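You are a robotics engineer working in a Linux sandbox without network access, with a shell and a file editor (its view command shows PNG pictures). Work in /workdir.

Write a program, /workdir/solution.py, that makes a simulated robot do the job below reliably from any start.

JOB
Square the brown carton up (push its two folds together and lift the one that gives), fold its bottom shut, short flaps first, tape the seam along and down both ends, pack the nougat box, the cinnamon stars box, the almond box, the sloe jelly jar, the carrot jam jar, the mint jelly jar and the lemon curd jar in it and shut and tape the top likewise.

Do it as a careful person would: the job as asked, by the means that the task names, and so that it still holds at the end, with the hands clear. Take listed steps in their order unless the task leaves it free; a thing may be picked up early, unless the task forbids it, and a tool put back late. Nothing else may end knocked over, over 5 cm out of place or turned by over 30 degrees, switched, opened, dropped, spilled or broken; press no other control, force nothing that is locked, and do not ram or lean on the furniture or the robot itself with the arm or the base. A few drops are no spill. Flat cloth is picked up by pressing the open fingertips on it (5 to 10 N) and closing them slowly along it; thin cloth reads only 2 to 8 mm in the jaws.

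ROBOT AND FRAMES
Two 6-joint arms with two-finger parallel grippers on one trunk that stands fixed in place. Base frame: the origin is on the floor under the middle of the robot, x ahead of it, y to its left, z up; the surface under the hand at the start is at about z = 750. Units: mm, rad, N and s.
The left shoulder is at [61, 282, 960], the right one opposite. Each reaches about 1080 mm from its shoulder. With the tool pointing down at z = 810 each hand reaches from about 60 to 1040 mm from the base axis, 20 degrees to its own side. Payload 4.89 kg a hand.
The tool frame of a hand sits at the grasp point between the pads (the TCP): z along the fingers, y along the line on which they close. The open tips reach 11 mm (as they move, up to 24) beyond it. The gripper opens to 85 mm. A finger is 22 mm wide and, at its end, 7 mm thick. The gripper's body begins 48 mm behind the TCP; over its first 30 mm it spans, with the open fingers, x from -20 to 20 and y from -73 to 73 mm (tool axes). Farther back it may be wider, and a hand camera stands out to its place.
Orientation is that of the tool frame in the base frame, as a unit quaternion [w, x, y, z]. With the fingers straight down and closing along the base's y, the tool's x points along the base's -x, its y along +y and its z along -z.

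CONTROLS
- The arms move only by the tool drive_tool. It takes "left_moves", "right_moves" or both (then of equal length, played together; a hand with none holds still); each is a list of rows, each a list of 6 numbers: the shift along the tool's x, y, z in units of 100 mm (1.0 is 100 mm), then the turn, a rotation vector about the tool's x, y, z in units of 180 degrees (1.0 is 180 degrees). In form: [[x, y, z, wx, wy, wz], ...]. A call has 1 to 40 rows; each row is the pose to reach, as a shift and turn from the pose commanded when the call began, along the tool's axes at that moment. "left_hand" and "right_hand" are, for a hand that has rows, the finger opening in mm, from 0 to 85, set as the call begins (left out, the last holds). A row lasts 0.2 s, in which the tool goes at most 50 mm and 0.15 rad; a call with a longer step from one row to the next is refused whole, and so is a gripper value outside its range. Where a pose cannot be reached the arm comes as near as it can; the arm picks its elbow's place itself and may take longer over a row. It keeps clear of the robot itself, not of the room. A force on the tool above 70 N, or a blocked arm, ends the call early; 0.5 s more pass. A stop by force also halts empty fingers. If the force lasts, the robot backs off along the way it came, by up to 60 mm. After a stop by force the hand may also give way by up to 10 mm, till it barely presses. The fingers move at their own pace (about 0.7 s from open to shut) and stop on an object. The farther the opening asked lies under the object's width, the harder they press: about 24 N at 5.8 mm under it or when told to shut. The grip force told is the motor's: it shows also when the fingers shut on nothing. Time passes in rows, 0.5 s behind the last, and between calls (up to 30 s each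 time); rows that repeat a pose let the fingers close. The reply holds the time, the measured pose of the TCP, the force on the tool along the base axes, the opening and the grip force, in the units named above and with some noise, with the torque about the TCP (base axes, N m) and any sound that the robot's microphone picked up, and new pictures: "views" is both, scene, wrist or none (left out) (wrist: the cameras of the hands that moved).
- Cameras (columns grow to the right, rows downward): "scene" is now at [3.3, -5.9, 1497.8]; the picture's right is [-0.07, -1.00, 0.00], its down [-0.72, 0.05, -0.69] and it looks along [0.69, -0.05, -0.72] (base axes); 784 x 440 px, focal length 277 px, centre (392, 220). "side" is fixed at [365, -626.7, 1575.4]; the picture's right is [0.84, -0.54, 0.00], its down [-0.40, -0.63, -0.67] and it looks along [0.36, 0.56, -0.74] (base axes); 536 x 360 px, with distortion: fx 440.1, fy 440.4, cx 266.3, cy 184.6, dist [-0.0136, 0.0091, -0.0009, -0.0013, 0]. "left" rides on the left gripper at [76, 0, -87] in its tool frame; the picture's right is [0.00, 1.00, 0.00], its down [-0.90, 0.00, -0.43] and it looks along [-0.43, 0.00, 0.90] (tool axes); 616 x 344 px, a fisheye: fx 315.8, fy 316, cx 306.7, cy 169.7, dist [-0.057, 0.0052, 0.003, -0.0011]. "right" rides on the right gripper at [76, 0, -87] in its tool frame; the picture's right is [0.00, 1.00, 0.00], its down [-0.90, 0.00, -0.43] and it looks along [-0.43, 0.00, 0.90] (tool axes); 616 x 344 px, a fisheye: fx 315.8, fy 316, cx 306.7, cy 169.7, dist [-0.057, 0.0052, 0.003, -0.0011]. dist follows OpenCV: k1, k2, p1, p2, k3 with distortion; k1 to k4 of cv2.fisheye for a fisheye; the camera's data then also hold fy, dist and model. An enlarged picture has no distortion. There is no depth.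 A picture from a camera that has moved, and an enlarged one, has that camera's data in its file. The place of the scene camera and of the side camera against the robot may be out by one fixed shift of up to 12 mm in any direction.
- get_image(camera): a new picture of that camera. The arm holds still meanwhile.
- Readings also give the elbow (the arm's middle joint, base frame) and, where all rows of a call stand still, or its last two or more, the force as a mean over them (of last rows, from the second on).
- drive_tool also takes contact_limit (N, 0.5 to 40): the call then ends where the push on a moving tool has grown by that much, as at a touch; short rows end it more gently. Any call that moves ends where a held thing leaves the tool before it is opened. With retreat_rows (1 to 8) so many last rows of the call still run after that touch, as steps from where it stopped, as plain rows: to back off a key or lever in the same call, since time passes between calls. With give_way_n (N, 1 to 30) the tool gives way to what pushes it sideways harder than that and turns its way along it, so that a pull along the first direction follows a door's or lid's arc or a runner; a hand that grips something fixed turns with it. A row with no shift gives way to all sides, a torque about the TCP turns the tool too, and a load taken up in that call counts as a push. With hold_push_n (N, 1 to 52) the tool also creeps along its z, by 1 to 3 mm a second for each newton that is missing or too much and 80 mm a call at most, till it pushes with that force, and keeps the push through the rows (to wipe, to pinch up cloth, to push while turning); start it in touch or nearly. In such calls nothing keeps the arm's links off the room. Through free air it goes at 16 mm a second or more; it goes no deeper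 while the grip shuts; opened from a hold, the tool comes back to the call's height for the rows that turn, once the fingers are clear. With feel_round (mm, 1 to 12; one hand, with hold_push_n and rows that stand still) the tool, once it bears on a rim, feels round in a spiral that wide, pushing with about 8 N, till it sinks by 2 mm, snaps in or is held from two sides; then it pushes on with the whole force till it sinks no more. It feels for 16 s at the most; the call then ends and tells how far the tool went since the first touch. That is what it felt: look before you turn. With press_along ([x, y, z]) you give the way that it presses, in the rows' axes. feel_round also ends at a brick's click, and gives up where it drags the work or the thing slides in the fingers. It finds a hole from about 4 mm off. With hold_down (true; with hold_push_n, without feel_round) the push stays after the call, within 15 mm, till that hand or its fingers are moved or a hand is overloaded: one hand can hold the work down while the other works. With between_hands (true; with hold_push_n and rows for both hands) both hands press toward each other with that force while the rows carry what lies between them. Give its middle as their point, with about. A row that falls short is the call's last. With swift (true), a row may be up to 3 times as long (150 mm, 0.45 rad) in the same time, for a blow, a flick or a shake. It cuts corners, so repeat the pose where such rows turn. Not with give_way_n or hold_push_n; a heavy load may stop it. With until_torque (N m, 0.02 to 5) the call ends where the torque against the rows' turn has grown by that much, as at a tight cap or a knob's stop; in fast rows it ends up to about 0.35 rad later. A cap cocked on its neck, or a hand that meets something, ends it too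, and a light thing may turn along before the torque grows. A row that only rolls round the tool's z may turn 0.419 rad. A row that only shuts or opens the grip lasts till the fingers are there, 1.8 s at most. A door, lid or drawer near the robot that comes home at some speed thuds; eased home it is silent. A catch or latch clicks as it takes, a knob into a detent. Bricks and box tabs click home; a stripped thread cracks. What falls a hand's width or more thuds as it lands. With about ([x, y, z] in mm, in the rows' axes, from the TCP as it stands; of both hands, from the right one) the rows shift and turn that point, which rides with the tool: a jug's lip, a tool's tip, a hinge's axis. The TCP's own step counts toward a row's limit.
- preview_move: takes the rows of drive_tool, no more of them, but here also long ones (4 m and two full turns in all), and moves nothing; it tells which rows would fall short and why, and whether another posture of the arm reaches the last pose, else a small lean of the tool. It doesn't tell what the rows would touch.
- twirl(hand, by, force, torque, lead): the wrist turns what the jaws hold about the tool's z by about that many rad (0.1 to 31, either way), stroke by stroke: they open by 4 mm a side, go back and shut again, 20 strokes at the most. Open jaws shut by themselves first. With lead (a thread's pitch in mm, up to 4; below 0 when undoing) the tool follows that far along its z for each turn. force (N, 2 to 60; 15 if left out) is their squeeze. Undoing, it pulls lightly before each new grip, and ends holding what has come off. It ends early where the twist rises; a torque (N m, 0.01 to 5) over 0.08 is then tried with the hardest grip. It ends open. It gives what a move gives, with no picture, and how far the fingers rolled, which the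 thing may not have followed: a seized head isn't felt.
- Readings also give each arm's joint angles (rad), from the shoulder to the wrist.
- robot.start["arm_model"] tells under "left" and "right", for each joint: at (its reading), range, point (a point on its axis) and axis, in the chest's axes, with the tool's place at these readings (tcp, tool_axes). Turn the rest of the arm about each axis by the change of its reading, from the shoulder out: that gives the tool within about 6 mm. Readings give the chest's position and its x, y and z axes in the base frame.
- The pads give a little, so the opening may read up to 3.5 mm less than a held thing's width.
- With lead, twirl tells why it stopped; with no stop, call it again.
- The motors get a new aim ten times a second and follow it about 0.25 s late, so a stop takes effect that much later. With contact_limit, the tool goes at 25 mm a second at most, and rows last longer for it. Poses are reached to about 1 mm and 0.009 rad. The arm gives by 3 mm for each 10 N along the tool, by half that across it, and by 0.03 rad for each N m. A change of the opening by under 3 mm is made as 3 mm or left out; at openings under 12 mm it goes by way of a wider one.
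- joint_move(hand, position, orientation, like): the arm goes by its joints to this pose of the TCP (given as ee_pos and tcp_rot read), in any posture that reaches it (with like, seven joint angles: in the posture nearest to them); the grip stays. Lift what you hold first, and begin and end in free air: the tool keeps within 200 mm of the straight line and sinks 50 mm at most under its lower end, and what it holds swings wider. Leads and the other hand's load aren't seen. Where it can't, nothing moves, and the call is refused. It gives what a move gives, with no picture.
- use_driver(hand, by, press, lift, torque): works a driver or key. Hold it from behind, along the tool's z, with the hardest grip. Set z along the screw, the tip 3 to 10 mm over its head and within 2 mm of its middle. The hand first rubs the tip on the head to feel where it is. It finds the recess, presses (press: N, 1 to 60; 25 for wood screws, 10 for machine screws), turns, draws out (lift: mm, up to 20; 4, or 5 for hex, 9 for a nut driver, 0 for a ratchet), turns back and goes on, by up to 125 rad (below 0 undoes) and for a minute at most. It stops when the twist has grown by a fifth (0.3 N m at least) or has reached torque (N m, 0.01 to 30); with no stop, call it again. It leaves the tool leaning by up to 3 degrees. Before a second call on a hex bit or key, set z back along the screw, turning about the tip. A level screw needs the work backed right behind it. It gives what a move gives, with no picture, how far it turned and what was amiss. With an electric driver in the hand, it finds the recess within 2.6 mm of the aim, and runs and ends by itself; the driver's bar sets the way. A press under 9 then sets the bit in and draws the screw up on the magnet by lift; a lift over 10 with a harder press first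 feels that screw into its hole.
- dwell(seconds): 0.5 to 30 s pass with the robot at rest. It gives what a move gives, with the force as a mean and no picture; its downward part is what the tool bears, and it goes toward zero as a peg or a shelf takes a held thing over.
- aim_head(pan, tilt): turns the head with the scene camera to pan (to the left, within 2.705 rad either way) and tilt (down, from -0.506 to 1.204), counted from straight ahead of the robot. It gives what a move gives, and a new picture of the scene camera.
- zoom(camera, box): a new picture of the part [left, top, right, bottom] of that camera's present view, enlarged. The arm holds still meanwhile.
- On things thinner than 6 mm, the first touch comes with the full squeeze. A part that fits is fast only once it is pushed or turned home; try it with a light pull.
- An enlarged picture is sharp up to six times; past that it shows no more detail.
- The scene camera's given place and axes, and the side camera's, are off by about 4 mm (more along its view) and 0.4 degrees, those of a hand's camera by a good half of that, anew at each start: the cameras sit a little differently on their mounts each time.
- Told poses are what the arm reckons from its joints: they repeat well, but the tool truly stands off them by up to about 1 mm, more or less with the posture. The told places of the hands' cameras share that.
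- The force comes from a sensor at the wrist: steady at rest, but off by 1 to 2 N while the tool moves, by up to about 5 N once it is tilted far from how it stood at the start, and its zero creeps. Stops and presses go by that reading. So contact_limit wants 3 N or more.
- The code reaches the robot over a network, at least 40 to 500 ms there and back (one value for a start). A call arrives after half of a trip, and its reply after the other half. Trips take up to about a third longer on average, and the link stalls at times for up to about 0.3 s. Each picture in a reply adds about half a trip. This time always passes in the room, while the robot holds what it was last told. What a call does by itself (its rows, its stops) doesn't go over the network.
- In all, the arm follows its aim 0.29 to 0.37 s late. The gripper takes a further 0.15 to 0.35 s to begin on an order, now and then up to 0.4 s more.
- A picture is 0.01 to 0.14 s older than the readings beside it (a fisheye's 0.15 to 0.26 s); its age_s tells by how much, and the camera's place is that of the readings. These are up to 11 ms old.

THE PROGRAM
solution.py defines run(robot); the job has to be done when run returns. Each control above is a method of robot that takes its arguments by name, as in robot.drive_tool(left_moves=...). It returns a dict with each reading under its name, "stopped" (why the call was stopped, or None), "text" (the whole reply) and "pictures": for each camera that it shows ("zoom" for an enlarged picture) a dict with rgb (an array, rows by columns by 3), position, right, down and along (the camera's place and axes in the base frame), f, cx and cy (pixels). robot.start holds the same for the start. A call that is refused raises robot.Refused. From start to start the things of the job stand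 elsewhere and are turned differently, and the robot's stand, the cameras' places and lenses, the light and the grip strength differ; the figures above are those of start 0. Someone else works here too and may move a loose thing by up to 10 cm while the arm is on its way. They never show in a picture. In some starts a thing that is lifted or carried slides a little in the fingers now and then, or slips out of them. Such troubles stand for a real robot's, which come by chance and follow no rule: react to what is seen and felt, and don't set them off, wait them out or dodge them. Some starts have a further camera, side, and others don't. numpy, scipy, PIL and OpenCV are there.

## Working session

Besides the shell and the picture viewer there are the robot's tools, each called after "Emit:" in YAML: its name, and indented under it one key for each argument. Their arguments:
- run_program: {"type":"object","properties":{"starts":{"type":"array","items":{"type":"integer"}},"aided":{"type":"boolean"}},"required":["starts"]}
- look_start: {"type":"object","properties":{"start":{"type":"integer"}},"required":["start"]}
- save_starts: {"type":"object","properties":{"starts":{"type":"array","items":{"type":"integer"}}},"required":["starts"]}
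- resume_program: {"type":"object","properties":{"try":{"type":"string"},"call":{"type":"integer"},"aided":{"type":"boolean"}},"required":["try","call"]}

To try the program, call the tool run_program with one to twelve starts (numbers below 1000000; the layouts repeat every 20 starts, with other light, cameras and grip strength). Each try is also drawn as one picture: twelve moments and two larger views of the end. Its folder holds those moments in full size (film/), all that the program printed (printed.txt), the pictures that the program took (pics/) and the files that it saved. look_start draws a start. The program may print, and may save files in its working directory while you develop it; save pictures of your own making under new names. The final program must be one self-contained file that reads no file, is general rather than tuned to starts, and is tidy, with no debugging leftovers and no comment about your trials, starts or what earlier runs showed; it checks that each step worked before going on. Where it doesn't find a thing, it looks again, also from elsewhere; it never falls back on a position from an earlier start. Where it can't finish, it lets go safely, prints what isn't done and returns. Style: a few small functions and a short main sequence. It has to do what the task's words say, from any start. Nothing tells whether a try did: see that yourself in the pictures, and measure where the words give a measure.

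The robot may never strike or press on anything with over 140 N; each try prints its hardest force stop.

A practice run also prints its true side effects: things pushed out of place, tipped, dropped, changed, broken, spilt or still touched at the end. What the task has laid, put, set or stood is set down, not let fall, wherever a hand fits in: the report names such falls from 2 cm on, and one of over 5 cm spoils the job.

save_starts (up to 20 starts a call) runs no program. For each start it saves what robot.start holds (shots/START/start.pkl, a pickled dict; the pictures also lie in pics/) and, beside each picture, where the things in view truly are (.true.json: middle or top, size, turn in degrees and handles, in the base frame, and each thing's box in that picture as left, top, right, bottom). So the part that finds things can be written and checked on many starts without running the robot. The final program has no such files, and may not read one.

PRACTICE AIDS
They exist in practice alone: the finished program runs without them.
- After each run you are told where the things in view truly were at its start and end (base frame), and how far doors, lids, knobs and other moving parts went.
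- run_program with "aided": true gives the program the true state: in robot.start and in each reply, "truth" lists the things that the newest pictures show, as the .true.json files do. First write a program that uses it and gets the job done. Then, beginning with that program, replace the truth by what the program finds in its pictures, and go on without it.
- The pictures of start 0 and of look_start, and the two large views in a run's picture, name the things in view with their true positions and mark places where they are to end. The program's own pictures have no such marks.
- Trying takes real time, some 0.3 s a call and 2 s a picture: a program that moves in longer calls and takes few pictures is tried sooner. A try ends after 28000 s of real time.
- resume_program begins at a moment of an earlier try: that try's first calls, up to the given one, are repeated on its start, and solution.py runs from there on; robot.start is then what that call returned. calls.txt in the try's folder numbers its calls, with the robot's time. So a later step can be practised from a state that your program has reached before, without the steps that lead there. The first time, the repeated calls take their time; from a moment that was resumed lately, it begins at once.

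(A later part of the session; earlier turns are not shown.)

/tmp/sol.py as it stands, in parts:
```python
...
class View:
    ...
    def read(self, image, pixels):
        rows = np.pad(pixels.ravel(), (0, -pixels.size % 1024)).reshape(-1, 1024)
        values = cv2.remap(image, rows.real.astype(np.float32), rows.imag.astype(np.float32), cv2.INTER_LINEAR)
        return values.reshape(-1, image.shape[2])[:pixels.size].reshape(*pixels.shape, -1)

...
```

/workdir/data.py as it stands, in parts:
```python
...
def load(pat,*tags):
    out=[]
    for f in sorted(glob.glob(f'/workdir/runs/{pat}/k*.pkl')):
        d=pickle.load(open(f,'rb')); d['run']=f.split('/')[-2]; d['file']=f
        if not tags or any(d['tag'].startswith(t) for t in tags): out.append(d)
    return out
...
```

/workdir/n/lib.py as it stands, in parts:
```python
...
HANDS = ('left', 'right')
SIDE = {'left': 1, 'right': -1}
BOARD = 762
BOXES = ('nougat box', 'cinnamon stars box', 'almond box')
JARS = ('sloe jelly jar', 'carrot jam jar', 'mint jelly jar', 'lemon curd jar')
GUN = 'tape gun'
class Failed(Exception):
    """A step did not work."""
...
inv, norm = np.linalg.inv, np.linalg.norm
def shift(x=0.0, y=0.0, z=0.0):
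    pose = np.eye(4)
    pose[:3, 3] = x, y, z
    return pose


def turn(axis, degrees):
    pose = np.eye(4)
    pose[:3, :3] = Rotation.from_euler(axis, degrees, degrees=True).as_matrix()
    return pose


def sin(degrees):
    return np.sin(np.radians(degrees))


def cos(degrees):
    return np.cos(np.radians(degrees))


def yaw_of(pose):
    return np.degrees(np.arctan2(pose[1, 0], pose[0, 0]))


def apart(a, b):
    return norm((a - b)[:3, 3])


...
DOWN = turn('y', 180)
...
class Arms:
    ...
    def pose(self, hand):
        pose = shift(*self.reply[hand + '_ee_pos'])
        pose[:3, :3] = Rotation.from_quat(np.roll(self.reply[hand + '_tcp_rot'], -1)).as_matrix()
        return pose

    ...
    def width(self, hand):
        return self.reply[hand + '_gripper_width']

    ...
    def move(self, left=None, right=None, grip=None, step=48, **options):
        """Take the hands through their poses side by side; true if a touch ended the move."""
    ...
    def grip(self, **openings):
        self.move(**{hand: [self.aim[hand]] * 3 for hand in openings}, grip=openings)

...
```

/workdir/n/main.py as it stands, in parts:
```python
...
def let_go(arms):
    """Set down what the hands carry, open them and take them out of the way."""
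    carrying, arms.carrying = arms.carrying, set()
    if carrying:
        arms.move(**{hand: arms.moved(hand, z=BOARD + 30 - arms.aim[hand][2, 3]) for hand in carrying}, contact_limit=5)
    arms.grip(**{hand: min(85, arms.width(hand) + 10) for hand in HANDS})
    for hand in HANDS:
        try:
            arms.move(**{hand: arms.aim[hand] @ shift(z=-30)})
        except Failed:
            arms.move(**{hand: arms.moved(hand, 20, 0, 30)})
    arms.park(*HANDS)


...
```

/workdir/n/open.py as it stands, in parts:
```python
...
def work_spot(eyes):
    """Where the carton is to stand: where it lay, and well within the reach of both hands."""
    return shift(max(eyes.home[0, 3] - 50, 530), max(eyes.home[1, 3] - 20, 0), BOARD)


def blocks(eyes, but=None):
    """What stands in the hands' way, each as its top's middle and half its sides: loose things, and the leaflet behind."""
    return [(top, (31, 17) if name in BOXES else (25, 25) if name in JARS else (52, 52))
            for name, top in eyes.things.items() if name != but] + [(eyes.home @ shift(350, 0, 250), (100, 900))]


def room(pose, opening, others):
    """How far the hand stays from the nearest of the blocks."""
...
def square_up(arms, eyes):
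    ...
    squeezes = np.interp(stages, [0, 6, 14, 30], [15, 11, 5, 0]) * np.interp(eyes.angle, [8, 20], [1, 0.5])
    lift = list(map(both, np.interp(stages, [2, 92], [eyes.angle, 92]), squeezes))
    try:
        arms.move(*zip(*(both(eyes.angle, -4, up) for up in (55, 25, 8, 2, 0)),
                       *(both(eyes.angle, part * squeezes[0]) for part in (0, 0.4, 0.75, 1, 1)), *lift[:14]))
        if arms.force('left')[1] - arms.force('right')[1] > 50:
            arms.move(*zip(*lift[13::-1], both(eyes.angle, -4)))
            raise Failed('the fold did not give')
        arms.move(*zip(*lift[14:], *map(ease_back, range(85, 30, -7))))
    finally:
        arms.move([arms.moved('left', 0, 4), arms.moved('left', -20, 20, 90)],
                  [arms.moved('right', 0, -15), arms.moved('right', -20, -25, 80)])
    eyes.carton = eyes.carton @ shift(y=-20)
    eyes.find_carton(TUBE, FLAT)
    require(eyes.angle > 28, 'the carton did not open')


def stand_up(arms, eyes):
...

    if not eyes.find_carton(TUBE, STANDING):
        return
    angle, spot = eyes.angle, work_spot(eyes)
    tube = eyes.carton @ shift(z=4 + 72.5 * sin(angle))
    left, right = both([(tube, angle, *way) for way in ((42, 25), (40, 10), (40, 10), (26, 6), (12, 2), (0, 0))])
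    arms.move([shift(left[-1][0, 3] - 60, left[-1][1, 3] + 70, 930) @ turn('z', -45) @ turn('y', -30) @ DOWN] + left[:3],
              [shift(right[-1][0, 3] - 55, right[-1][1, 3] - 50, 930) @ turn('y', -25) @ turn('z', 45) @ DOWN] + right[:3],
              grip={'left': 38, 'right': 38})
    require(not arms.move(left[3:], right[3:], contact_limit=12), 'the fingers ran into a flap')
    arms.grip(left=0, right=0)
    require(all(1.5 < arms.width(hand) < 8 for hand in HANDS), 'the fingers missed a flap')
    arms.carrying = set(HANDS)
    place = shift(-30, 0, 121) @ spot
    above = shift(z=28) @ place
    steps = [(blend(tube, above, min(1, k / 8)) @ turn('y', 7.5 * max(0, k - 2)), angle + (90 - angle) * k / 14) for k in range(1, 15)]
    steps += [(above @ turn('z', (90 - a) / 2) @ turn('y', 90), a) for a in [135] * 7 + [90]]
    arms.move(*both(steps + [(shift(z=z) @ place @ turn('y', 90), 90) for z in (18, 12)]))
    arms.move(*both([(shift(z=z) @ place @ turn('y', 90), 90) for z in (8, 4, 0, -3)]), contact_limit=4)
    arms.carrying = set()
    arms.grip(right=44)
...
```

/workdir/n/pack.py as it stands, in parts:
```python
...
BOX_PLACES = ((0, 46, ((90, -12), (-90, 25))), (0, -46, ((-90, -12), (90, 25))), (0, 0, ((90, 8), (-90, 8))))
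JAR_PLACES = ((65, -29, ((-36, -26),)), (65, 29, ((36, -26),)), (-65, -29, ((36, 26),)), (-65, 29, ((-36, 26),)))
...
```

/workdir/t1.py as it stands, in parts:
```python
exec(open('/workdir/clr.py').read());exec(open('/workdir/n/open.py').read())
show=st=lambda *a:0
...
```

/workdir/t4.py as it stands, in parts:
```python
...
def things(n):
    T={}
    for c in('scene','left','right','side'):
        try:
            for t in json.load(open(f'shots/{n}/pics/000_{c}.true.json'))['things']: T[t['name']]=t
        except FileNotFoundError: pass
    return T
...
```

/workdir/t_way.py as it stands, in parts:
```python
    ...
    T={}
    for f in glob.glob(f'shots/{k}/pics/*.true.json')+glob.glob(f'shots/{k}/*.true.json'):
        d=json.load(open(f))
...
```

```bash
cd /workdir; for s in 40 62 82 45 57; do echo "--- $s"; sed -n '/== half/,/== stand it/p' runs/043_start$s/log.txt | cut -c1-170; done
```

```text
--- 40
== half #17 t24 w128
  #18 t30 L7 [699.3 258.0 896.2] F[-0.7 0.1 -0.4] w0.0 g31.5 R7 [630.9 -125.2 899.1] F[-0.2 -0.5 -1.1] w0.0 g23.7 
   carton True lying (0, 0, 0, 0) [651.9 64.5 -0.7 3.1] err [-3.1 -0.1 -0.7 1.1] q32/11 | 
  #20 t38 L25 [699.6 230.4 786.9] F[0.1 6.7 0.3] w0.0 g34.0 R25 [629.5 -121.3 868.4] F[-0.9 -6.4 -0.4] w0.0 g33.9 
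  #21 t41 L9 [699.7 247.7 787.0] F[0.6 8.6 -0.1] w0.0 g33.6 R9 [630.0 -119.7 827.0] F[-1.4 -9.2 1.9] w0.0 g34.0 
  #22 t42 L3 [678.3 264.5 876.2] F[-1.6 -0.1 -0.1] w0.0 g31.4 R3 [609.7 -142.0 906.2] F[-0.1 -0.4 -1.6] w0.0 g24.0 
   carton True lying (0, 0, 0, 0) [655.5 58.3 -1.0 13.1] err [0.5 -0.2 -1.0 -0.7] q35/35 | 
== square the carton up #23 t42 w244
  #24 t45 L1 [703.8 250.9 896.5] F[-1.5 0.1 -1.3] w0.0 g31.6 R1 [632.5 -129.1 924.5] F[-0.3 -0.6 -0.7] w0.0 g23.6 
   carton True lying (0, 0, 0, 0) [655.5 58.4 -1.0 13.2] err [0.5 -0.2 -1.0 -0.6] q35/35 | 
  #26 t53 L25 [702.5 214.6 787.0] F[0.7 5.1 0.7] w0.0 g33.8 R25 [632.2 -123.7 881.5] F[-1.2 -3.2 -1.2] w0.0 g33.7 
  #27 t57 L19 [702.4 213.0 787.0] F[-0.2 -1.0 0.4] w0.0 g31.8 R19 [631.8 -150.5 867.8] F[-0.2 -0.4 -0.7] w0.0 g23.7 
  #28 t59 L3 [682.6 232.7 876.8] F[-0.4 -0.1 -0.9] w0.0 g31.5 R3 [611.8 -175.8 947.7] F[0.1 -0.2 -1.8] w0.0 g24.2 
   carton True lying (0, 0, 0, 0) [654.3 29.6 -2.4 34.1] err [0.3 -1.0 -1.4 -0.5] q35/13 | 
== stand it bottom up #29 t59 w361
--- 62
== half #29 t47 w194
  #30 t51 L12 [512.8 310.7 896.7] F[0.5 -0.2 0.0] w0.0 g30.8 R12 [533.6 -74.4 900.2] F[-0.3 0.1 0.2] w0.0 g22.8 
   carton True lying (0, 0, 0, 0) [557.8 114.8 -0.3 0.7] err [2.8 0.3 -0.3 -1.3] q33/33 | 
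  #32 t60 L25 [514.0 283.9 786.8] F[-1.1 7.5 0.6] w0.0 g33.1 R25 [537.5 -70.7 866.8] F[0.1 -6.4 0.6] w0.0 g33.4 
  #33 t62 L9 [514.1 300.1 786.8] F[-0.2 10.4 -0.3] w0.0 g32.7 R9 [537.5 -69.5 823.4] F[-0.4 -12.7 3.5] w0.0 g32.8 
  #34 t64 L3 [493.5 317.1 876.7] F[0.5 -0.2 -0.6] w0.0 g30.6 R3 [516.5 -90.5 902.5] F[-0.1 -0.4 0.0] w0.0 g23.3 
   carton True lying (0, 0, 0, 0) [555.8 110.4 -0.2 12.7] err [0.8 0.1 -0.2 -0.2] q36/36 | 
== square the carton up #35 t64 w313
  #36 t68 L1 [511.7 304.1 896.3] F[0.0 -0.1 -0.3] w0.0 g30.2 R1 [535.2 -77.5 924.3] F[-0.4 0.7 -0.1] w0.0 g23.0 
   carton True lying (0, 0, 0, 0) [555.6 110.4 -0.3 12.7] err [0.6 0.1 -0.3 -0.2] q36/36 | 
  #38 t76 L25 [512.2 268.9 786.6] F[0.2 5.1 -0.1] w0.0 g33.0 R25 [534.3 -71.9 882.1] F[-0.1 -3.7 -0.4] w0.0 g33.4 
  #39 t81 L19 [512.3 244.7 786.6] F[-0.3 -0.2 0.0] w0.0 g30.7 R19 [534.3 -120.2 869.2] F[-0.3 -0.2 -0.4] w0.0 g23.2 
  #40 t82 L3 [491.1 264.3 876.6] F[0.2 -0.1 -0.9] w0.0 g30.6 R3 [514.3 -145.0 948.4] F[-0.9 0.4 -0.1] w0.0 g22.9 
   carton True lying (0, 0, 0, 0) [555.5 64.7 -0.1 34.0] err [0.5 0.4 -0.1 -0.5] q36/36 | 
== stand it bottom up #41 t82 w442
--- 82
== half #17 t27 w122
  #18 t34 L8 [515.0 309.9 897.0] F[0.7 -0.5 0.2] w0.0 g21.7 R8 [536.1 -74.6 899.2] F[-0.6 0.7 -0.1] w0.0 g23.7 
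   carton True lying (0, 0, 0, 0) [557.3 114.8 -0.5 2.2] err [2.3 0.3 -0.5 0.2] q35/28 | 
  #20 t42 L25 [514.2 281.6 786.9] F[0.0 5.9 0.8] w0.0 g18.9 R25 [536.5 -70.1 868.1] F[0.5 -3.6 1.2] w0.0 g18.7 
  #21 t45 L9 [514.6 299.7 787.2] F[0.7 11.4 0.0] w0.0 g19.4 R9 [536.6 -69.9 825.5] F[1.1 -13.0 4.1] w0.0 g19.0 
  #22 t46 L3 [494.7 316.2 876.5] F[0.7 -0.6 -0.8] w0.0 g21.9 R3 [516.4 -90.7 904.4] F[0.1 1.6 -0.6] w0.0 g22.9 
   carton True lying (0, 0, 0, 0) [557.7 109.8 -0.2 13.5] err [2.7 0.2 -0.2 -0.4] q37/37 | 
== square the carton up #23 t46 w233
  #24 t50 L1 [514.0 303.6 896.5] F[0.3 -0.5 -0.9] w0.0 g21.8 R1 [537.4 -77.1 926.4] F[0.4 0.3 0.7] w0.0 g23.2 
   carton True lying (0, 0, 0, 0) [557.3 109.6 -0.3 13.7] err [2.3 -0.0 -0.3 -0.2] q38/38 | 
  #26 t58 L25 [513.6 266.3 787.0] F[0.2 3.5 0.2] w0.0 g19.3 R25 [536.4 -72.3 882.1] F[0.3 -1.8 0.8] w0.0 g18.8 
  #27 t63 L19 [514.1 243.6 787.1] F[0.6 -1.1 1.9] w0.0 g21.6 R19 [535.9 -120.7 867.9] F[0.2 1.7 0.6] w0.0 g22.8 
  #28 t64 L3 [493.7 263.8 877.1] F[0.2 -0.3 0.1] w0.0 g21.2 R3 [515.7 -144.9 947.7] F[0.6 1.1 0.5] w0.0 g23.2 
   carton True lying (0, 0, 0, 0) [557.1 63.7 -0.1 34.5] err [2.1 0.1 -0.1 -0.5] q37/36 | 
== stand it bottom up #29 t64 w361
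--- 45
== half #17 t24 w149
  #18 t31 L6 [537.3 208.5 896.5] F[0.5 0.2 0.0] w0.0 g28.1 R6 [536.4 -175.4 899.3] F[-0.7 0.1 0.8] w0.0 g28.3 
   carton True lying (0, 0, 0, 0) [556.9 14.4 -0.0 2.0] err [1.9 -0.1 -0.0 0.0] q31/29 | 
  #20 t39 L25 [537.8 181.2 786.6] F[0.0 6.8 -0.2] w0.0 g25.4 R25 [536.6 -170.4 867.5] F[-0.5 -4.8 1.7] w0.0 g24.9 
  #21 t41 L9 [537.9 198.7 786.9] F[-0.2 10.9 0.5] w0.0 g24.7 R9 [536.7 -169.3 825.3] F[-1.0 -13.1 4.9] w0.0 g24.9 
  #22 t42 L3 [517.0 215.4 876.5] F[-0.1 0.1 0.1] w0.0 g28.4 R3 [516.1 -191.4 904.0] F[-1.1 -0.7 0.3] w0.0 g28.3 
   carton True lying (0, 0, 0, 0) [558.4 8.5 0.2 11.8] err [3.4 -0.9 0.2 -1.5] q35/35 | 
== square the carton up #23 t42 w272
  #24 t45 L1 [538.3 201.9 897.0] F[0.2 0.3 0.0] w0.0 g28.5 R1 [538.7 -178.8 921.3] F[-1.1 0.3 0.8] w0.0 g28.3 
   carton True lying (0, 0, 0, 0) [558.2 8.5 0.2 11.9] err [3.2 -0.9 0.2 -1.4] q36/33 | 
  #26 t53 L25 [537.5 166.3 786.8] F[-1.0 5.3 1.9] w0.0 g25.3 R25 [538.6 -173.9 879.8] F[-0.7 -3.0 1.0] w0.0 g25.2 
  #27 t58 L19 [538.1 199.2 787.0] F[0.0 -0.5 0.0] w0.0 g27.9 R19 [538.5 -163.5 868.4] F[0.3 0.4 1.1] w0.0 g28.2 
  #28 t59 L3 [518.2 220.0 876.1] F[0.6 0.3 -0.5] w0.0 g28.4 R3 [518.9 -189.1 947.7] F[-0.4 -0.2 0.8] w0.0 g28.5 
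   carton True lying (0, 0, 0, 0) [558.8 12.0 -0.6 33.4] err [3.8 -0.7 0.4 -1.4] q37/37 | 
== stand it bottom up #29 t59 w387
--- 57
== half #17 t25 w130
  #18 t31 L7 [576.9 153.5 897.2] F[0.4 1.2 1.0] w0.0 g18.2 R7 [574.3 -232.0 899.7] F[0.4 0.7 0.1] w0.0 g21.9 
   carton True lying (0, 0, 0, 0) [594.8 -41.6 -0.6 2.6] err [-4.2 -1.2 -0.6 0.6] q31/31 | 
  #20 t39 L25 [576.4 125.5 787.2] F[-0.9 8.9 1.5] w0.0 g16.9 R25 [573.1 -227.5 868.8] F[0.2 -6.0 0.8] w0.0 g17.6 
  #21 t42 L9 [577.2 142.1 787.4] F[-0.1 9.5 0.2] w0.0 g17.0 R9 [573.0 -225.9 826.2] F[0.4 -9.6 2.0] w0.0 g16.7 
  #22 t44 L3 [556.3 159.8 876.4] F[0.6 0.3 -0.1] w0.0 g19.6 R3 [552.7 -247.6 905.9] F[1.0 -0.2 -0.3] w0.0 g21.9 
   carton True lying (0, 0, 0, 0) [596.1 -47.6 -0.3 13.4] err [-3.9 -1.1 -0.3 0.1] q34/31 | 
== square the carton up #23 t44 w244
  #24 t47 L1 [577.4 146.1 896.7] F[-0.5 0.2 -0.6] w0.0 g18.8 R1 [574.7 -235.6 925.2] F[0.1 -0.3 0.2] w0.0 g21.9 
   carton True lying (0, 0, 0, 0) [595.3 -48.0 -0.6 13.9] err [-4.7 -1.5 -0.6 0.6] q35/35 | 
  #26 t55 L25 [576.3 110.0 787.1] F[0.4 5.0 1.3] w0.0 g17.2 R25 [573.3 -230.6 882.8] F[-0.1 -2.9 0.1] w0.0 g17.6 
  #27 t60 L19 [576.5 144.4 787.1] F[-0.2 1.0 2.3] w0.0 g19.4 R19 [572.2 -220.7 867.8] F[-0.2 -0.4 0.3] w0.0 g21.5 
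  #28 t61 L3 [556.4 164.9 876.5] F[0.1 1.3 -0.1] w0.0 g19.1 R3 [551.9 -245.4 947.7] F[1.0 -0.3 0.3] w0.0 g22.4 
   carton True lying (0, 0, 0, 0) [603.8 -44.2 -1.5 33.5] err [3.9 -0.6 0.5 -0.4] q33/34 | 
== stand it bottom up #29 t61 w352
```

```bash
cd /workdir; for s in 40 82 45 57; do echo "--- $s"; sed -n '/== stand it/,$p' runs/043_start$s/log.txt | cut -c1-190 | head -12; done; for s in 20 60 80 100 42 22 62 71; do sed -n '/== stand it/,$p' runs/043_start$s/log.txt | cut -c1-190 | sed -n 4,4p; done; echo; for s in 42 45 57 71; do sed -n '/== stand it/,$p' runs/039_start$s/log.txt | cut -c1-190 | sed -n 2,4p; done
```

```text
--- 40
== stand it bottom up #29 t59 w361
   carton True lying (0, 0, 0, 0) [654.4 29.6 -2.3 34.0] err [0.5 -1.0 -1.3 -0.6] q35/9 | 
  #31 t68 L21 [515.9 130.6 814.9] F[2.1 0.5 -1.5] w38.1 g0.1 R21 [507.6 -68.4 801.9] F[2.1 -1.8 2.5] w38.1 g0.2 
  #32 t70 L3 [556.5 138.5 809.5] F[2.7 -0.2 -1.6] w38.1 g0.1 R3 [547.1 -61.5 798.1] F[-0.2 -3.1 6.0] w37.8 g0.2 
  #33 t72 L3 [556.4 137.3 809.6] F[3.9 0.1 -1.8] w3.5 g39.3 R3 [548.0 -61.5 797.3] F[0.9 -1.4 2.1] w3.5 g38.8 
  #34 t81 L40 [575.4 151.3 999.6] F[-1.4 3.0 2.7] w3.5 g38.7 R40 [559.0 -62.4 1001.1] F[1.0 3.6 9.7] w3.5 g39.2 
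  #35 t82 L4 [575.4 151.6 996.8] F[-2.3 0.2 -0.3] w3.5 g39.3 R4 [559.4 -62.6 999.4] F[1.3 2.2 1.6] w3.5 g38.8 ['stopped in row 3 (right hand): TOUCH']
  #36 t84 R3 [558.4 -62.8 998.4] F[1.4 1.6 -0.2] w44.2 g0.1 
  #37 t90 L25 [494.8 46.7 996.2] F[-0.9 -0.2 -0.4] w3.5 g38.9 R25 [662.1 -145.4 1069.3] F[0.1 -1.1 0.9] w44.2 g0.1 
  #38 t92 L3 [494.8 46.6 996.2] F[-1.3 0.2 0.3] w50.6 g0.1 
  #39 t93 L4 [474.5 156.8 1077.1] F[0.0 -0.9 -0.1] w50.6 g0.0 
   carton True bottom up (0, 0, 0, 0) [597.5 58.0 6.9 82.6] err [-1.1 1.5 -0.1 0.2] q30/9 | 
--- 82
== stand it bottom up #29 t64 w361
   carton True lying (0, 0, 0, 0) [557.3 63.6 -0.1 34.5] err [2.3 -0.0 -0.1 -0.5] q36/8 | 
  #31 t74 L21 [414.7 160.3 816.0] F[2.1 -1.4 2.2] w38.1 g0.1 R21 [414.5 -38.1 803.1] F[-0.7 -1.2 1.5] w38.1 g0.1 
  #32 t76 L3 [452.6 167.5 810.2] F[2.6 -1.2 1.7] w38.1 g0.1 R3 [451.8 -31.1 797.4] F[0.9 -0.5 2.8] w37.6 g0.1 ['stopped in row 3 (right hand): TOUCH']
Trouble: the fingers ran into a flap
  #33 t78 L3 [452.5 167.5 810.3] F[2.7 -1.5 1.5] w47.9 g0.0 R3 [452.3 -29.8 800.4] F[1.3 3.1 13.0] w46.1 g0.1 
  #34 t79 L1 [431.4 150.6 822.3] F[2.9 -1.2 1.6] w47.9 g0.1 
  #35 t80 R1 [431.1 -48.8 809.7] F[0.2 -0.2 1.6] w47.6 g0.1 
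  #36 t85 L18 [540.5 362.3 1129.1] F[0.0 -0.1 -0.5] w47.9 g0.1 R18 [550.6 -318.0 1128.6] F[-0.3 0.4 0.9] w47.6 g0.0 
   carton True lying (0, 0, 0, 0) [526.9 117.1 -8.5 26.0] err [2.4 0.2 -0.5 -0.5] q35/9 | 
  #38 t93 L23 [394.8 218.2 812.6] F[2.8 -1.3 2.1] w38.1 g0.1 R23 [364.3 20.2 810.3] F[-0.8 -0.7 1.5] w37.6 g0.0 ["right hand out of reach, approached as far as the arm can: row 21 (row 21: t
Trouble: a pose was out of reach
--- 45
== stand it bottom up #29 t59 w387
   carton True lying (0, 0, 0, 0) [557.5 12.0 -0.4 33.5] err [2.6 -0.7 0.6 -1.3] q37/10 | 
  #31 t68 L21 [415.7 109.1 814.4] F[-4.3 -0.4 -1.0] w38.1 g0.1 R21 [414.0 -88.3 801.9] F[2.2 0.9 2.1] w38.1 g0.1 
  #32 t71 L3 [453.1 116.0 808.4] F[-4.0 -0.7 -1.1] w38.1 g0.0 R3 [449.9 -82.5 797.6] F[3.0 1.0 3.6] w37.6 g0.0 ['stopped in row 3 (right hand): TOUCH']
Trouble: the fingers ran into a flap
  #33 t73 L3 [452.9 116.8 808.6] F[-4.5 -0.9 -0.6] w47.9 g0.0 R3 [450.4 -80.0 800.5] F[6.1 7.0 14.9] w45.2 g0.0 
  #34 t74 L1 [431.8 98.7 820.7] F[-4.2 -0.3 -1.0] w47.9 g0.1 
  #35 t75 R1 [429.2 -99.8 808.9] F[1.6 1.2 0.9] w47.6 g0.0 
  #36 t79 L18 [539.3 362.7 1129.0] F[-0.3 0.5 0.0] w47.9 g0.1 R18 [555.2 -316.0 1126.7] F[0.5 0.6 1.3] w47.6 g0.1 
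   carton True lying (0, 0, 0, 0) [519.6 84.1 -16.3 28.7] err [2.6 -0.9 -0.3 -1.1] q31/10 | 
  #38 t87 L23 [401.9 203.4 816.6] F[-4.2 -0.6 -0.6] w38.1 g0.0 R23 [344.2 7.2 817.2] F[2.1 0.9 1.1] w38.4 g0.0 ["right hand out of reach, approached as far as the arm can: row 21 (row 21: th
Trouble: a pose was out of reach
--- 57
== stand it bottom up #29 t61 w352
   carton True lying (0, 0, 0, 0) [604.0 -44.3 -1.5 33.5] err [4.1 -0.7 0.5 -0.4] q34/12 | 
  #31 t71 L21 [463.6 55.7 813.5] F[1.2 -0.3 0.2] w38.1 g0.1 R21 [457.9 -143.6 801.9] F[-0.4 -1.6 0.6] w38.1 g0.1 
  #32 t73 L3 [501.0 62.5 808.5] F[1.6 1.0 0.2] w38.1 g0.0 R3 [494.5 -137.5 797.6] F[1.3 -2.1 3.1] w37.6 g0.0 ['stopped in row 3 (right hand): TOUCH']
   #32 ~ cinnamon stars box [748.0, -119.0, 792.0] -> [751.0, -118.0, 792.0] yaw -78.0 tilt 0
Trouble: the fingers ran into a flap
  #33 t75 L3 [500.8 62.9 808.7] F[1.2 0.6 -0.1] w47.9 g0.1 R3 [495.0 -135.4 799.9] F[3.5 3.6 13.8] w44.9 g0.0 
  #34 t76 L1 [479.7 45.2 821.0] F[1.9 1.2 -0.1] w47.9 g0.0 
  #35 t77 R1 [473.7 -154.9 808.4] F[-0.1 -1.8 0.0] w47.6 g0.1 
  #36 t82 L18 [537.7 360.8 1130.0] F[0.5 -0.2 0.1] w47.9 g0.0 R18 [553.2 -318.2 1128.2] F[0.0 -0.2 0.5] w47.6 g0.0 
   carton True lying (0, 0, 0, 0) [595.7 -44.7 6.2 29.1] err [-2.8 -0.9 0.2 0.2] q33/19 | 
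  #38 t88 L20 [444.0 33.4 810.0] F[0.9 -0.5 0.1] w38.1 g0.1 R20 [465.5 -163.2 797.5] F[-0.2 -2.3 2.8] w38.4 g0.1 
  #32 t74 L3 [554.2 137.4 809.4] F[-0.9 -2.3 2.2] w38.0 g0.2 R3 [546.8 -62.8 797.5] F[0.6 -0.3 2.2] w38.0 g0.0 
  #33 t78 L3 [556.7 139.7 808.3] F[3.3 0.1 -2.6] w38.0 g0.0 R3 [549.1 -59.8 798.1] F[-0.1 -2.5 3.1] w37.7 g0.1 
  #33 t77 L3 [557.3 138.1 809.0] F[0.5 0.6 -1.3] w37.8 g0.0 R3 [553.7 -60.8 798.3] F[-6.1 -5.7 3.2] w37.4 g0.1 
  #32 t73 L3 [553.2 138.6 809.3] F[3.4 -4.5 0.6] w38.0 g0.2 R3 [548.0 -60.0 798.0] F[-1.7 -4.1 -0.2] w38.0 g0.0 
  #33 t76 L3 [452.8 168.3 809.4] F[0.0 0.8 5.0] w38.1 g0.0 R3 [450.7 -32.1 797.8] F[0.0 -4.4 6.1] w37.6 g0.1 
  #33 t84 L3 [454.0 156.0 808.9] F[-1.3 -1.2 -2.3] w38.0 g0.1 R3 [452.7 -44.5 798.4] F[-1.0 0.1 5.7] w37.6 g0.0 
  #44 t95 L3 [452.7 169.8 809.3] F[1.0 -3.7 0.5] w38.0 g0.1 R3 [452.2 -30.3 798.3] F[1.2 -1.7 2.4] w38.0 g0.1 
  #32 t69 L3 [502.9 63.0 808.4] F[0.5 0.4 -0.5] w38.0 g0.1 R3 [492.6 -137.1 798.2] F[-2.9 -2.0 5.8] w37.6 g0.0 

   carton True lying (0, 0, 0, 0) [554.6 68.2 -0.5 36.6] err [-0.4 -0.1 -0.5 -0.7] q34/8 | 
  #27 t54 L22 [453.5 173.6 811.4] F[0.3 0.3 5.0] w38.1 g0.0 R22 [450.5 -25.6 799.6] F[2.1 -2.5 2.0] w38.1 g0.0 
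  #28 t56 L3 [453.3 173.6 811.8] F[0.5 1.3 5.8] w3.5 g27.8 R3 [450.5 -25.8 799.5] F[1.5 -3.1 2.0] w3.5 g26.8 
   carton True lying (0, 0, 0, 0) [560.0 17.1 -0.6 35.4] err [4.0 -1.2 0.4 -1.5] q37/10 | 
  #26 t50 L22 [457.8 122.7 811.1] F[-4.9 -1.0 -0.3] w38.1 g0.0 R22 [455.7 -75.6 798.1] F[1.0 0.3 1.4] w38.1 g0.0 
  #27 t52 L3 [457.9 122.5 811.0] F[-4.1 -1.3 -0.7] w3.6 g30.6 R3 [455.9 -75.7 798.0] F[1.7 0.4 2.3] w3.6 g30.1 
   carton True lying (0, 0, 0, 0) [604.8 -39.7 -1.8 36.4] err [3.9 -1.1 0.2 -0.3] q35/15 | 
  #26 t52 L22 [505.8 68.8 811.8] F[1.7 1.1 0.3] w38.1 g0.2 R22 [499.4 -131.8 799.2] F[-0.5 -1.5 0.2] w38.1 g0.0 
   #26 ~ cinnamon stars box [748.0, -119.0, 792.0] -> [753.0, -118.0, 792.0] yaw -80.0 tilt 0
   carton True lying (0, 0, 0, 0) [601.4 -41.5 -2.2 36.1] err [0.5 2.0 -0.2 -0.7] q37/11 | 
  #26 t50 L23 [503.0 67.2 811.1] F[1.1 0.3 -0.1] w38.0 g0.0 R23 [494.9 -132.4 798.8] F[-0.7 -0.6 0.9] w38.0 g0.0 
  #27 t52 L3 [503.4 67.1 811.1] F[1.4 -0.1 -0.3] w3.6 g30.0 R3 [495.0 -132.6 798.6] F[-0.5 -0.1 0.7] w3.6 g30.9 
```

```bash
cd /workdir; python3 - <<'E'
p='n/open.py'; s=open(p).read()
s=s.replace("""        arms.move(*zip(*lift[14:], *map(ease_back, range(85, 30, -7))))
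""","""        arms.move(*zip(*lift[14:]))
        arms.move(*zip(*map(ease_back, range(85, 30, -7))))
""")
old=s[s.index("              grip={'left': 38, 'right': 38})"):s.index("    arms.carrying = set(HANDS)")]
new="""              grip={'left': 38, 'right': 32})
    arms.move(left[3:], right[3:], contact_limit=25)
    arms.grip(left=0, right=0)
    if apart(arms.pose('right'), right[-1]) > 10 or not all(1.5 < arms.width(hand) < 8 for hand in HANDS):
        arms.grip(left=20, right=20)
        arms.move(left[::-1], right[::-1])
        raise Failed('the fingers missed a flap')
"""
s=s.replace(old,new)
open(p,'w').write(s)
p='n/main.py'; s=open(p).read()
s=s.replace("arms.aim[hand] @ shift(z=-30)","arms.aim[hand] @ shift(z=-50)")
open(p,'w').write(s)
E
python3 - <<'E'
import glob,re
# moves by someone: a thing changes place on the board without being carried
for f in sorted(glob.glob('/workdir/runs/03[2-9]_*/log.txt')):
    for l in open(f):
        m=re.search(r'~ (.*) \[(.*), (.*), (.*)\] -> \[(.*), (.*), (.*)\] yaw (\S+) tilt (\S+)',l)
        if m:
            a=list(map(float,m.groups()[1:7])); d=((a[3]-a[0])**2+(a[4]-a[1])**2)**.5
            if abs(a[2]-a[5])<14 and a[2]<796 and 12<d<130: print(f.split('/')[-2],m[1],a[:3],'->',a[3:],'d%.0f'%d,m[9])
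E
cat fake.py | head -70
```

```text
035_start41 cinnamon stars box [647.0, -380.0, 792.0] -> [614.0, -333.0, 790.0] d57 1
035_start43 cinnamon stars box [653.0, -330.0, 792.0] -> [580.0, -304.0, 792.0] d77 0
035_start49 almond box [749.0, -389.0, 792.0] -> [753.0, -359.0, 790.0] d30 0
035_start49 almond box [753.0, -359.0, 790.0] -> [745.0, -381.0, 791.0] d23 0
035_start52 nougat box [667.0, -418.0, 792.0] -> [722.0, -347.0, 792.0] d90 0
036_start49 sloe jelly jar [686.0, 359.0, 794.0] -> [644.0, 342.0, 794.0] d45 0
036_start49 sloe jelly jar [644.0, 342.0, 794.0] -> [616.0, 332.0, 794.0] d30 0
039_start40 nougat box [594.0, -335.0, 792.0] -> [619.0, -325.0, 792.0] d27 0
039_start40 cinnamon stars box [753.0, -330.0, 792.0] -> [777.0, -318.0, 792.0] d27 0
039_start40 almond box [819.0, -330.0, 792.0] -> [843.0, -317.0, 792.0] d27 0
039_start40 sloe jelly jar [831.0, 365.0, 794.0] -> [844.0, 378.0, 794.0] d18 0
039_start40 carrot jam jar [630.0, 303.0, 794.0] -> [644.0, 313.0, 794.0] d17 0
039_start40 mint jelly jar [750.0, 404.0, 794.0] -> [762.0, 416.0, 794.0] d17 0
039_start40 lemon curd jar [631.0, 372.0, 794.0] -> [644.0, 382.0, 794.0] d16 0
039_start40 red tape gun [658.0, -204.0, 791.0] -> [683.0, -192.0, 791.0] d28 0
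039_start42 mint jelly jar [572.0, 333.0, 794.0] -> [641.0, 354.0, 794.0] d72 0
039_start49 almond box [749.0, -389.0, 792.0] -> [763.0, -390.0, 792.0] d14 0
039_start49 sloe jelly jar [686.0, 359.0, 794.0] -> [632.0, 338.0, 794.0] d58 0
039_start49 sloe jelly jar [632.0, 338.0, 794.0] -> [616.0, 332.0, 794.0] d17 0
039_start52 nougat box [667.0, -418.0, 792.0] -> [713.0, -384.0, 792.0] d57 0
039_start57 cinnamon stars box [753.0, -118.0, 792.0] -> [701.0, -123.0, 792.0] d52 0
039_start57 cinnamon stars box [701.0, -123.0, 792.0] -> [671.0, -125.0, 792.0] d30 0
039_start65 mint jelly jar [600.0, 263.0, 794.0] -> [624.0, 330.0, 794.0] d71 0
"kinematic dry run of solution.py: checks row limits, reach and clearances, no physics"
import sys,pickle,json,runpy
exec(open('/workdir/off.py').read())
class Refused(Exception): pass
class Fake:
    Refused=Refused
    def __init__(s,n):
        s.start=pickle.load(open(f'/workdir/shots/{n}/start.pkl','rb'));T={}
        for c in('scene','left','right','side'):
            for t in json.load(open(f'/workdir/shots/{n}/pics/000_{c}.true.json'))['things']: T[t['name']]=t
        s.T=T;s.o=o=V(*T['brown carton inside']['top'])-V(613,137,838)
        s.start['truth']=list(T.values());s.arm=ARM
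        s.q={h:Arm(s.start,h).at.copy() for h in s.arm};s.P={h:(np.array(s.start[h+'_ee_pos']),q2R(s.start[h+'_tcp_rot'])) for h in s.arm}
        s.t=0;s.n=0;s.w={h:85 for h in s.arm};s.hook=None;s.verbose=False
        s.obs={k:(V(*t['centre']),V(*t['size'])/2*(V(.9,.9,1) if 'jar' in k else 1),t['yaw']) for k,t in T.items() if 'jar' in k or 'box' in k}
        s.obs.update(board=(V(665,20,756)+o,V(180,420,6),0),leaflet=(V(955,20,880)+o,V(60,210,135),0),leaffoot=(V(955,20,790)+o,V(97,210,40),0),table=(V(855,20,735)+o,V(400,900,15),0),trunk=(V(50,0,770),V(110,520,30),0),mast=(V(-10,0,1200),V(25,25,400),0),roll=(V(695,-191,791)+o,V(50,50,29),0))
    def reply(s):
        r=dict(s.start);r['time']=s.t;s.n+=1
        for h in s.arm:
            r[h+'_ee_pos']=s.P[h][0].round(1).tolist();r[h+'_tcp_rot']=R2q(s.P[h][1]);r[h+'_gripper_width']=s.w[h]
            q=s.q[h];r[h+'_joint angles']=[q[0],q[1],0,*q[2:]]
        if s.hook: s.hook(s,r)
        return r
    def drive_tool(s,**k):
        P0=dict(s.P);n=len(k.get('left_moves') or k['right_moves']);assert n<=40;bad={};near={};T=0
        lim=3 if k.get('swift') else 1
        for i in range(n):
            dt=.2
            for h in s.arm:
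                if h+'_moves' not in k: continue
                assert len(k[h+'_moves'])==n
                m=np.array(k[h+'_moves'][i]);p=P0[h][0]+P0[h][1]@m[:3]*100;R=P0[h][1]@Rot.from_rotvec(m[3:]*np.pi).as_matrix()
                w=Rot.from_matrix(s.P[h][1].T@R).as_rotvec();d=np.linalg.norm(p-s.P[h][0])
                if 'contact_limit' in k: dt=max(dt,d/25)
                if d>50*lim or (np.linalg.norm(w)>.15*lim and not(np.hypot(*w[:2])<1e-3 and abs(w[2])<.419)): print('  !! ROW TOO LONG call',s.n+1,h,i,d,np.linalg.norm(w))
                s.P[h]=(p,R);q0=s.q[h];(q,ok),=s.arm[h].track([(p,R)],q0);s.q[h]=q
                if not ok or abs(np.sin(q[4]))<.25 or q[2]<.45 or q[2]>2.8 or abs(q[5])>2.93 or np.abs(q-q0).max()>.6: bad[h]=(i,bool(ok),q)
                w1=k.get(h+'_hand',s.w[h]);s.w[h]+=np.clip(w1-s.w[h],-25,25)*(i>0)
            T+=dt
            L={h:np.vstack([body(h,s.q[h])[:-7],hand(*s.P[h],s.w[h])]) for h in s.arm}
            G={'arms':gap(L['left'],L['right'])-4}
            for h in L:
                for nm,ob in s.obs.items(): G[h[0]+'-'+nm]=boxgap(L[h][7:],*ob)+(6 if nm=='board' else 0)
            for nm,g in G.items():
                if g<8 and g<near.get(nm,(99,))[0]: near[nm]=(round(g),i)
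        for h in s.arm: s.w[h]=k.get(h+'_hand',s.w[h])
        if bad: print('  !! REACH call',s.n+1,bad)
        if near: print('  !! near call',s.n+1,near)
        s.t+=T+.8;return s.reply()
    def __getattr__(s,name):
        def f(**k): s.t+=k.get('seconds',.5);return s.reply()
        return f
if __name__=='__main__':
    F=Fake(int(sys.argv[1]))
    if len(sys.argv)>2: exec(sys.argv[2])
    runpy.run_path('/workdir/solution.py',{'FAKE':F})['run'](F);print('time',F.t,'calls',F.n)
```

```bash
cd /workdir; ./mk.sh lib.py see.py eyes.py open.py shut.py pack.py main.py; cat > t_mv.py <<'E'
import json,glob,numpy as np,collections
exec(open('solution.py').read())
def ease(hand,pose,opening,others):
    wrist = (pose @ [0, 0, -242, 1])[:3] - [61, 282 * SIDE[hand], 880]
    across = np.cross([0, 0, 1], wrist)
    offset = np.cross(pose[:3, 2], across)
    roll = np.degrees(np.arctan2(*across @ pose[:3, :2]))
    d=norm(wrist - 100 * offset / norm(offset))
    return min((room(pose, opening, others),'room'), (795 - d,'far'), (d-280,'near'), (2 * (172 - abs(roll)),'roll'))
rng=np.random.default_rng(0); C=collections.Counter()
for k in range(20):
    T={}
    for f in glob.glob(f'shots/{k}/pics/*.true.json'):
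        for t in json.load(open(f))['things']: T[t['name']]=t
    class E: pass
    e=E(); t=T['brown carton inside']; o=np.array(t['top'])-[613,137,838]
    e.home=shift(655+o[0],64.5+o[1],762); e.carton=work_spot(e)
    P={}
    for n in BOXES+JARS:
        t=[v for m,v in T.items() if m.endswith(n)][0]
        P[n]=shift(*t['centre'][:2],BOARD+(64 if n in JARS else 60))@turn('z',t['yaw'])
    P[GUN]=shift(696+o[0],-193+o[1],815)
    for i,n in enumerate(BOXES+JARS):
        for trial in range(13):
            e.things={m:P[m] for m in (BOXES+JARS)[i:]+(GUN,)}
            if trial:
                for _ in range(100):
                    a=rng.uniform(0,360); p=shift(*rng.uniform(45,100)*np.array([cos(a),sin(a)]))@P[n]
                    r=25 if n in JARS else 33
                    if abs(p[0,3]-665-o[0])<180-r and abs(p[1,3]-20-o[1])<420-r and all(norm((p-q)[:2,3])>r+(57 if m==GUN else 33) for m,q in e.things.items() if m!=n) and (abs((p-e.carton)[:2,3])-[109+r,77+r]).max()>8 and (abs((inv(P[GUN])@p)[:2,3]-[-125,-26])-[66+r,11+r]).max()>5: break
                else: continue
                e.things[n]=p
            th=e.things[n]
            others=blocks(e,n)+[(e.carton@shift(z=172),(109,120))]
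            if n in BOXES: ways=BOX_PLACES[i][2]
            else:
                e2=E(); left=sorted(JARS[JARS.index(n):], key=lambda jar: -e.things[jar][0, 3]); ways=JAR_PLACES[min(3,left.index(n)+(i-3)//2)][2]
            H=range(-165,180,15) if n in JARS else [(yaw_of(th)+a)%360-180 for a in (90,270)]
            hand='left' if th[1,3]>e.carton[1,3] else 'right'
            b=max(ease(hand,shift(*th[:3,3])@turn('z',h)@turn('y',w[1])@DOWN,66 if n in JARS else 76,others) for h in H for w in ways)
            key=('moved' if trial else 'orig','jar' if n in JARS else 'box')
            C[key+('n',)]+=1
            if b[0]<3:
                C[key+(b[1],'<-8' if b[0]<-8 else '<3')]+=1
                r=max(ease(hd,th@turn('z',h)@shift(z=-22)@turn('y',tl)@DOWN@shift(z=-12),(50 if n in JARS else 62 if h%180==0 and 0 else 62 if h%180==90 else 34)+14,others) for hd in HANDS for h in range(0,360,15 if n in JARS else 90) for tl in (-45,-25,0,25,45))
                C[key+('rescued' if r[0]>=3 else 'not '+r[1],)]+=1
                if not trial: print(k,n,b,r)
for k in sorted(C): print(k,C[k])
E
time python3 t_mv.py
```

```text
('moved', 'box', 'n') 720
('moved', 'box', 'rescued') 93
('moved', 'box', 'roll', '<3') 1
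('moved', 'box', 'room', '<-8') 17
('moved', 'box', 'room', '<3') 75
('moved', 'jar', 'n') 960
('moved', 'jar', 'not room') 1
('moved', 'jar', 'rescued') 4
('moved', 'jar', 'room', '<3') 5
('orig', 'box', 'n') 60
('orig', 'jar', 'n') 80
real	0m23.290s
user	0m12.738s
sys	0m0.231s
```

```bash
cd /workdir; grep -h -o "w5[6-9]\.[0-9] g[0-9.]*" runs/039_*/log.txt | sort | uniq -c | awk '{print $2,$3}' | awk '{split($2,a,"g"); if (a[2]>1) printf "%s/%s ", $1,$2}' | fold -w 200; echo; python3 - <<'E'
import json,glob
for t in json.load(open('/workdir/shots/0/pics/000_scene.true.json'))['things']:
    if 'jar' in t['name'] or 'box' in t['name'] or 'gun' in t['name']: print(t)
E
```

```text
w56.2/g4.6 w56.3/g1.5 w56.3/g1.9 w56.6/g1.9 w56.8/g1.2 w56.8/g1.8 w56.9/g3.3 w57.0/g2.2 w57.0/g3.3 w57.1/g1.1 w57.1/g2.3 w57.1/g2.6 w57.1/g2.8 w57.2/g1.1 w57.2/g1.2 w57.2/g3.0 w57.2/g3.3 w57.3/g1.4 w5
7.3/g1.6 w57.3/g3.4 w57.3/g3.6 w57.6/g1.2 w57.6/g1.5 w57.6/g1.6 w57.6/g2.0 w57.6/g2.1 w57.6/g2.8 w57.6/g3.1 w57.6/g4.7 w57.6/g4.8 w57.9/g1.3 w57.9/g1.7 w58.0/g2.9 w58.0/g3.1 w58.0/g3.3 w58.0/g3.9 w59.
2/g1.5 w59.2/g2.0 w59.2/g2.1 w59.2/g2.2 w59.2/g2.3 w59.2/g2.4 w59.2/g2.7 w59.5/g3.1 w59.5/g3.4 w59.5/g3.5 w59.5/g3.7 w59.5/g5.2 w59.5/g5.5 w59.5/g5.6 w59.5/g5.7 w59.5/g5.9 w59.5/g6.0 w59.7/g2.1 w59.7/
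g2.2 w59.7/g2.6 w59.7/g2.7 w59.7/g2.8 w59.7/g2.9 w59.7/g4.5 w59.7/g4.7 w59.7/g4.8 w59.7/g4.9 w59.7/g5.0 w59.7/g5.1 w59.7/g5.4 
{'name': 'nougat box', 'centre': [594.0, -335.0, 792.0], 'size': [62.0, 34.0, 60.0], 'yaw': 165.0, 'tilt': 0, 'foot_top_z': [762.0, 822.0], 'box': [471, 222, 485, 249]}
{'name': 'cinnamon stars box', 'centre': [753.0, -330.0, 792.0], 'size': [62.0, 34.0, 60.0], 'yaw': -90.0, 'tilt': 0, 'foot_top_z': [762.0, 822.0], 'box': [454, 195, 475, 213]}
{'name': 'almond box', 'centre': [819.0, -330.0, 792.0], 'size': [62.0, 34.0, 60.0], 'yaw': -90.0, 'tilt': 0, 'foot_top_z': [762.0, 822.0], 'box': [450, 183, 470, 201]}
{'name': 'sloe jelly jar', 'centre': [831.0, 365.0, 794.0], 'size': [50.0, 49.0, 64.0], 'yaw': 56.0, 'tilt': 0, 'foot_top_z': [762.0, 826.0], 'box': [272, 186, 289, 206]}
{'name': 'carrot jam jar', 'centre': [630.0, 303.0, 794.0], 'size': [50.0, 49.0, 64.0], 'yaw': -90.0, 'tilt': 0, 'foot_top_z': [762.0, 826.0], 'box': [277, 224, 297, 247]}
{'name': 'mint jelly jar', 'centre': [750.0, 404.0, 794.0], 'size': [50.0, 49.0, 64.0], 'yaw': 24.0, 'tilt': 0, 'foot_top_z': [762.0, 826.0], 'box': [255, 201, 275, 222]}
{'name': 'lemon curd jar', 'centre': [631.0, 372.0, 794.0], 'size': [50.0, 49.0, 64.0], 'yaw': -166.0, 'tilt': 0, 'foot_top_z': [762.0, 826.0], 'box': [255, 225, 276, 247]}
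```

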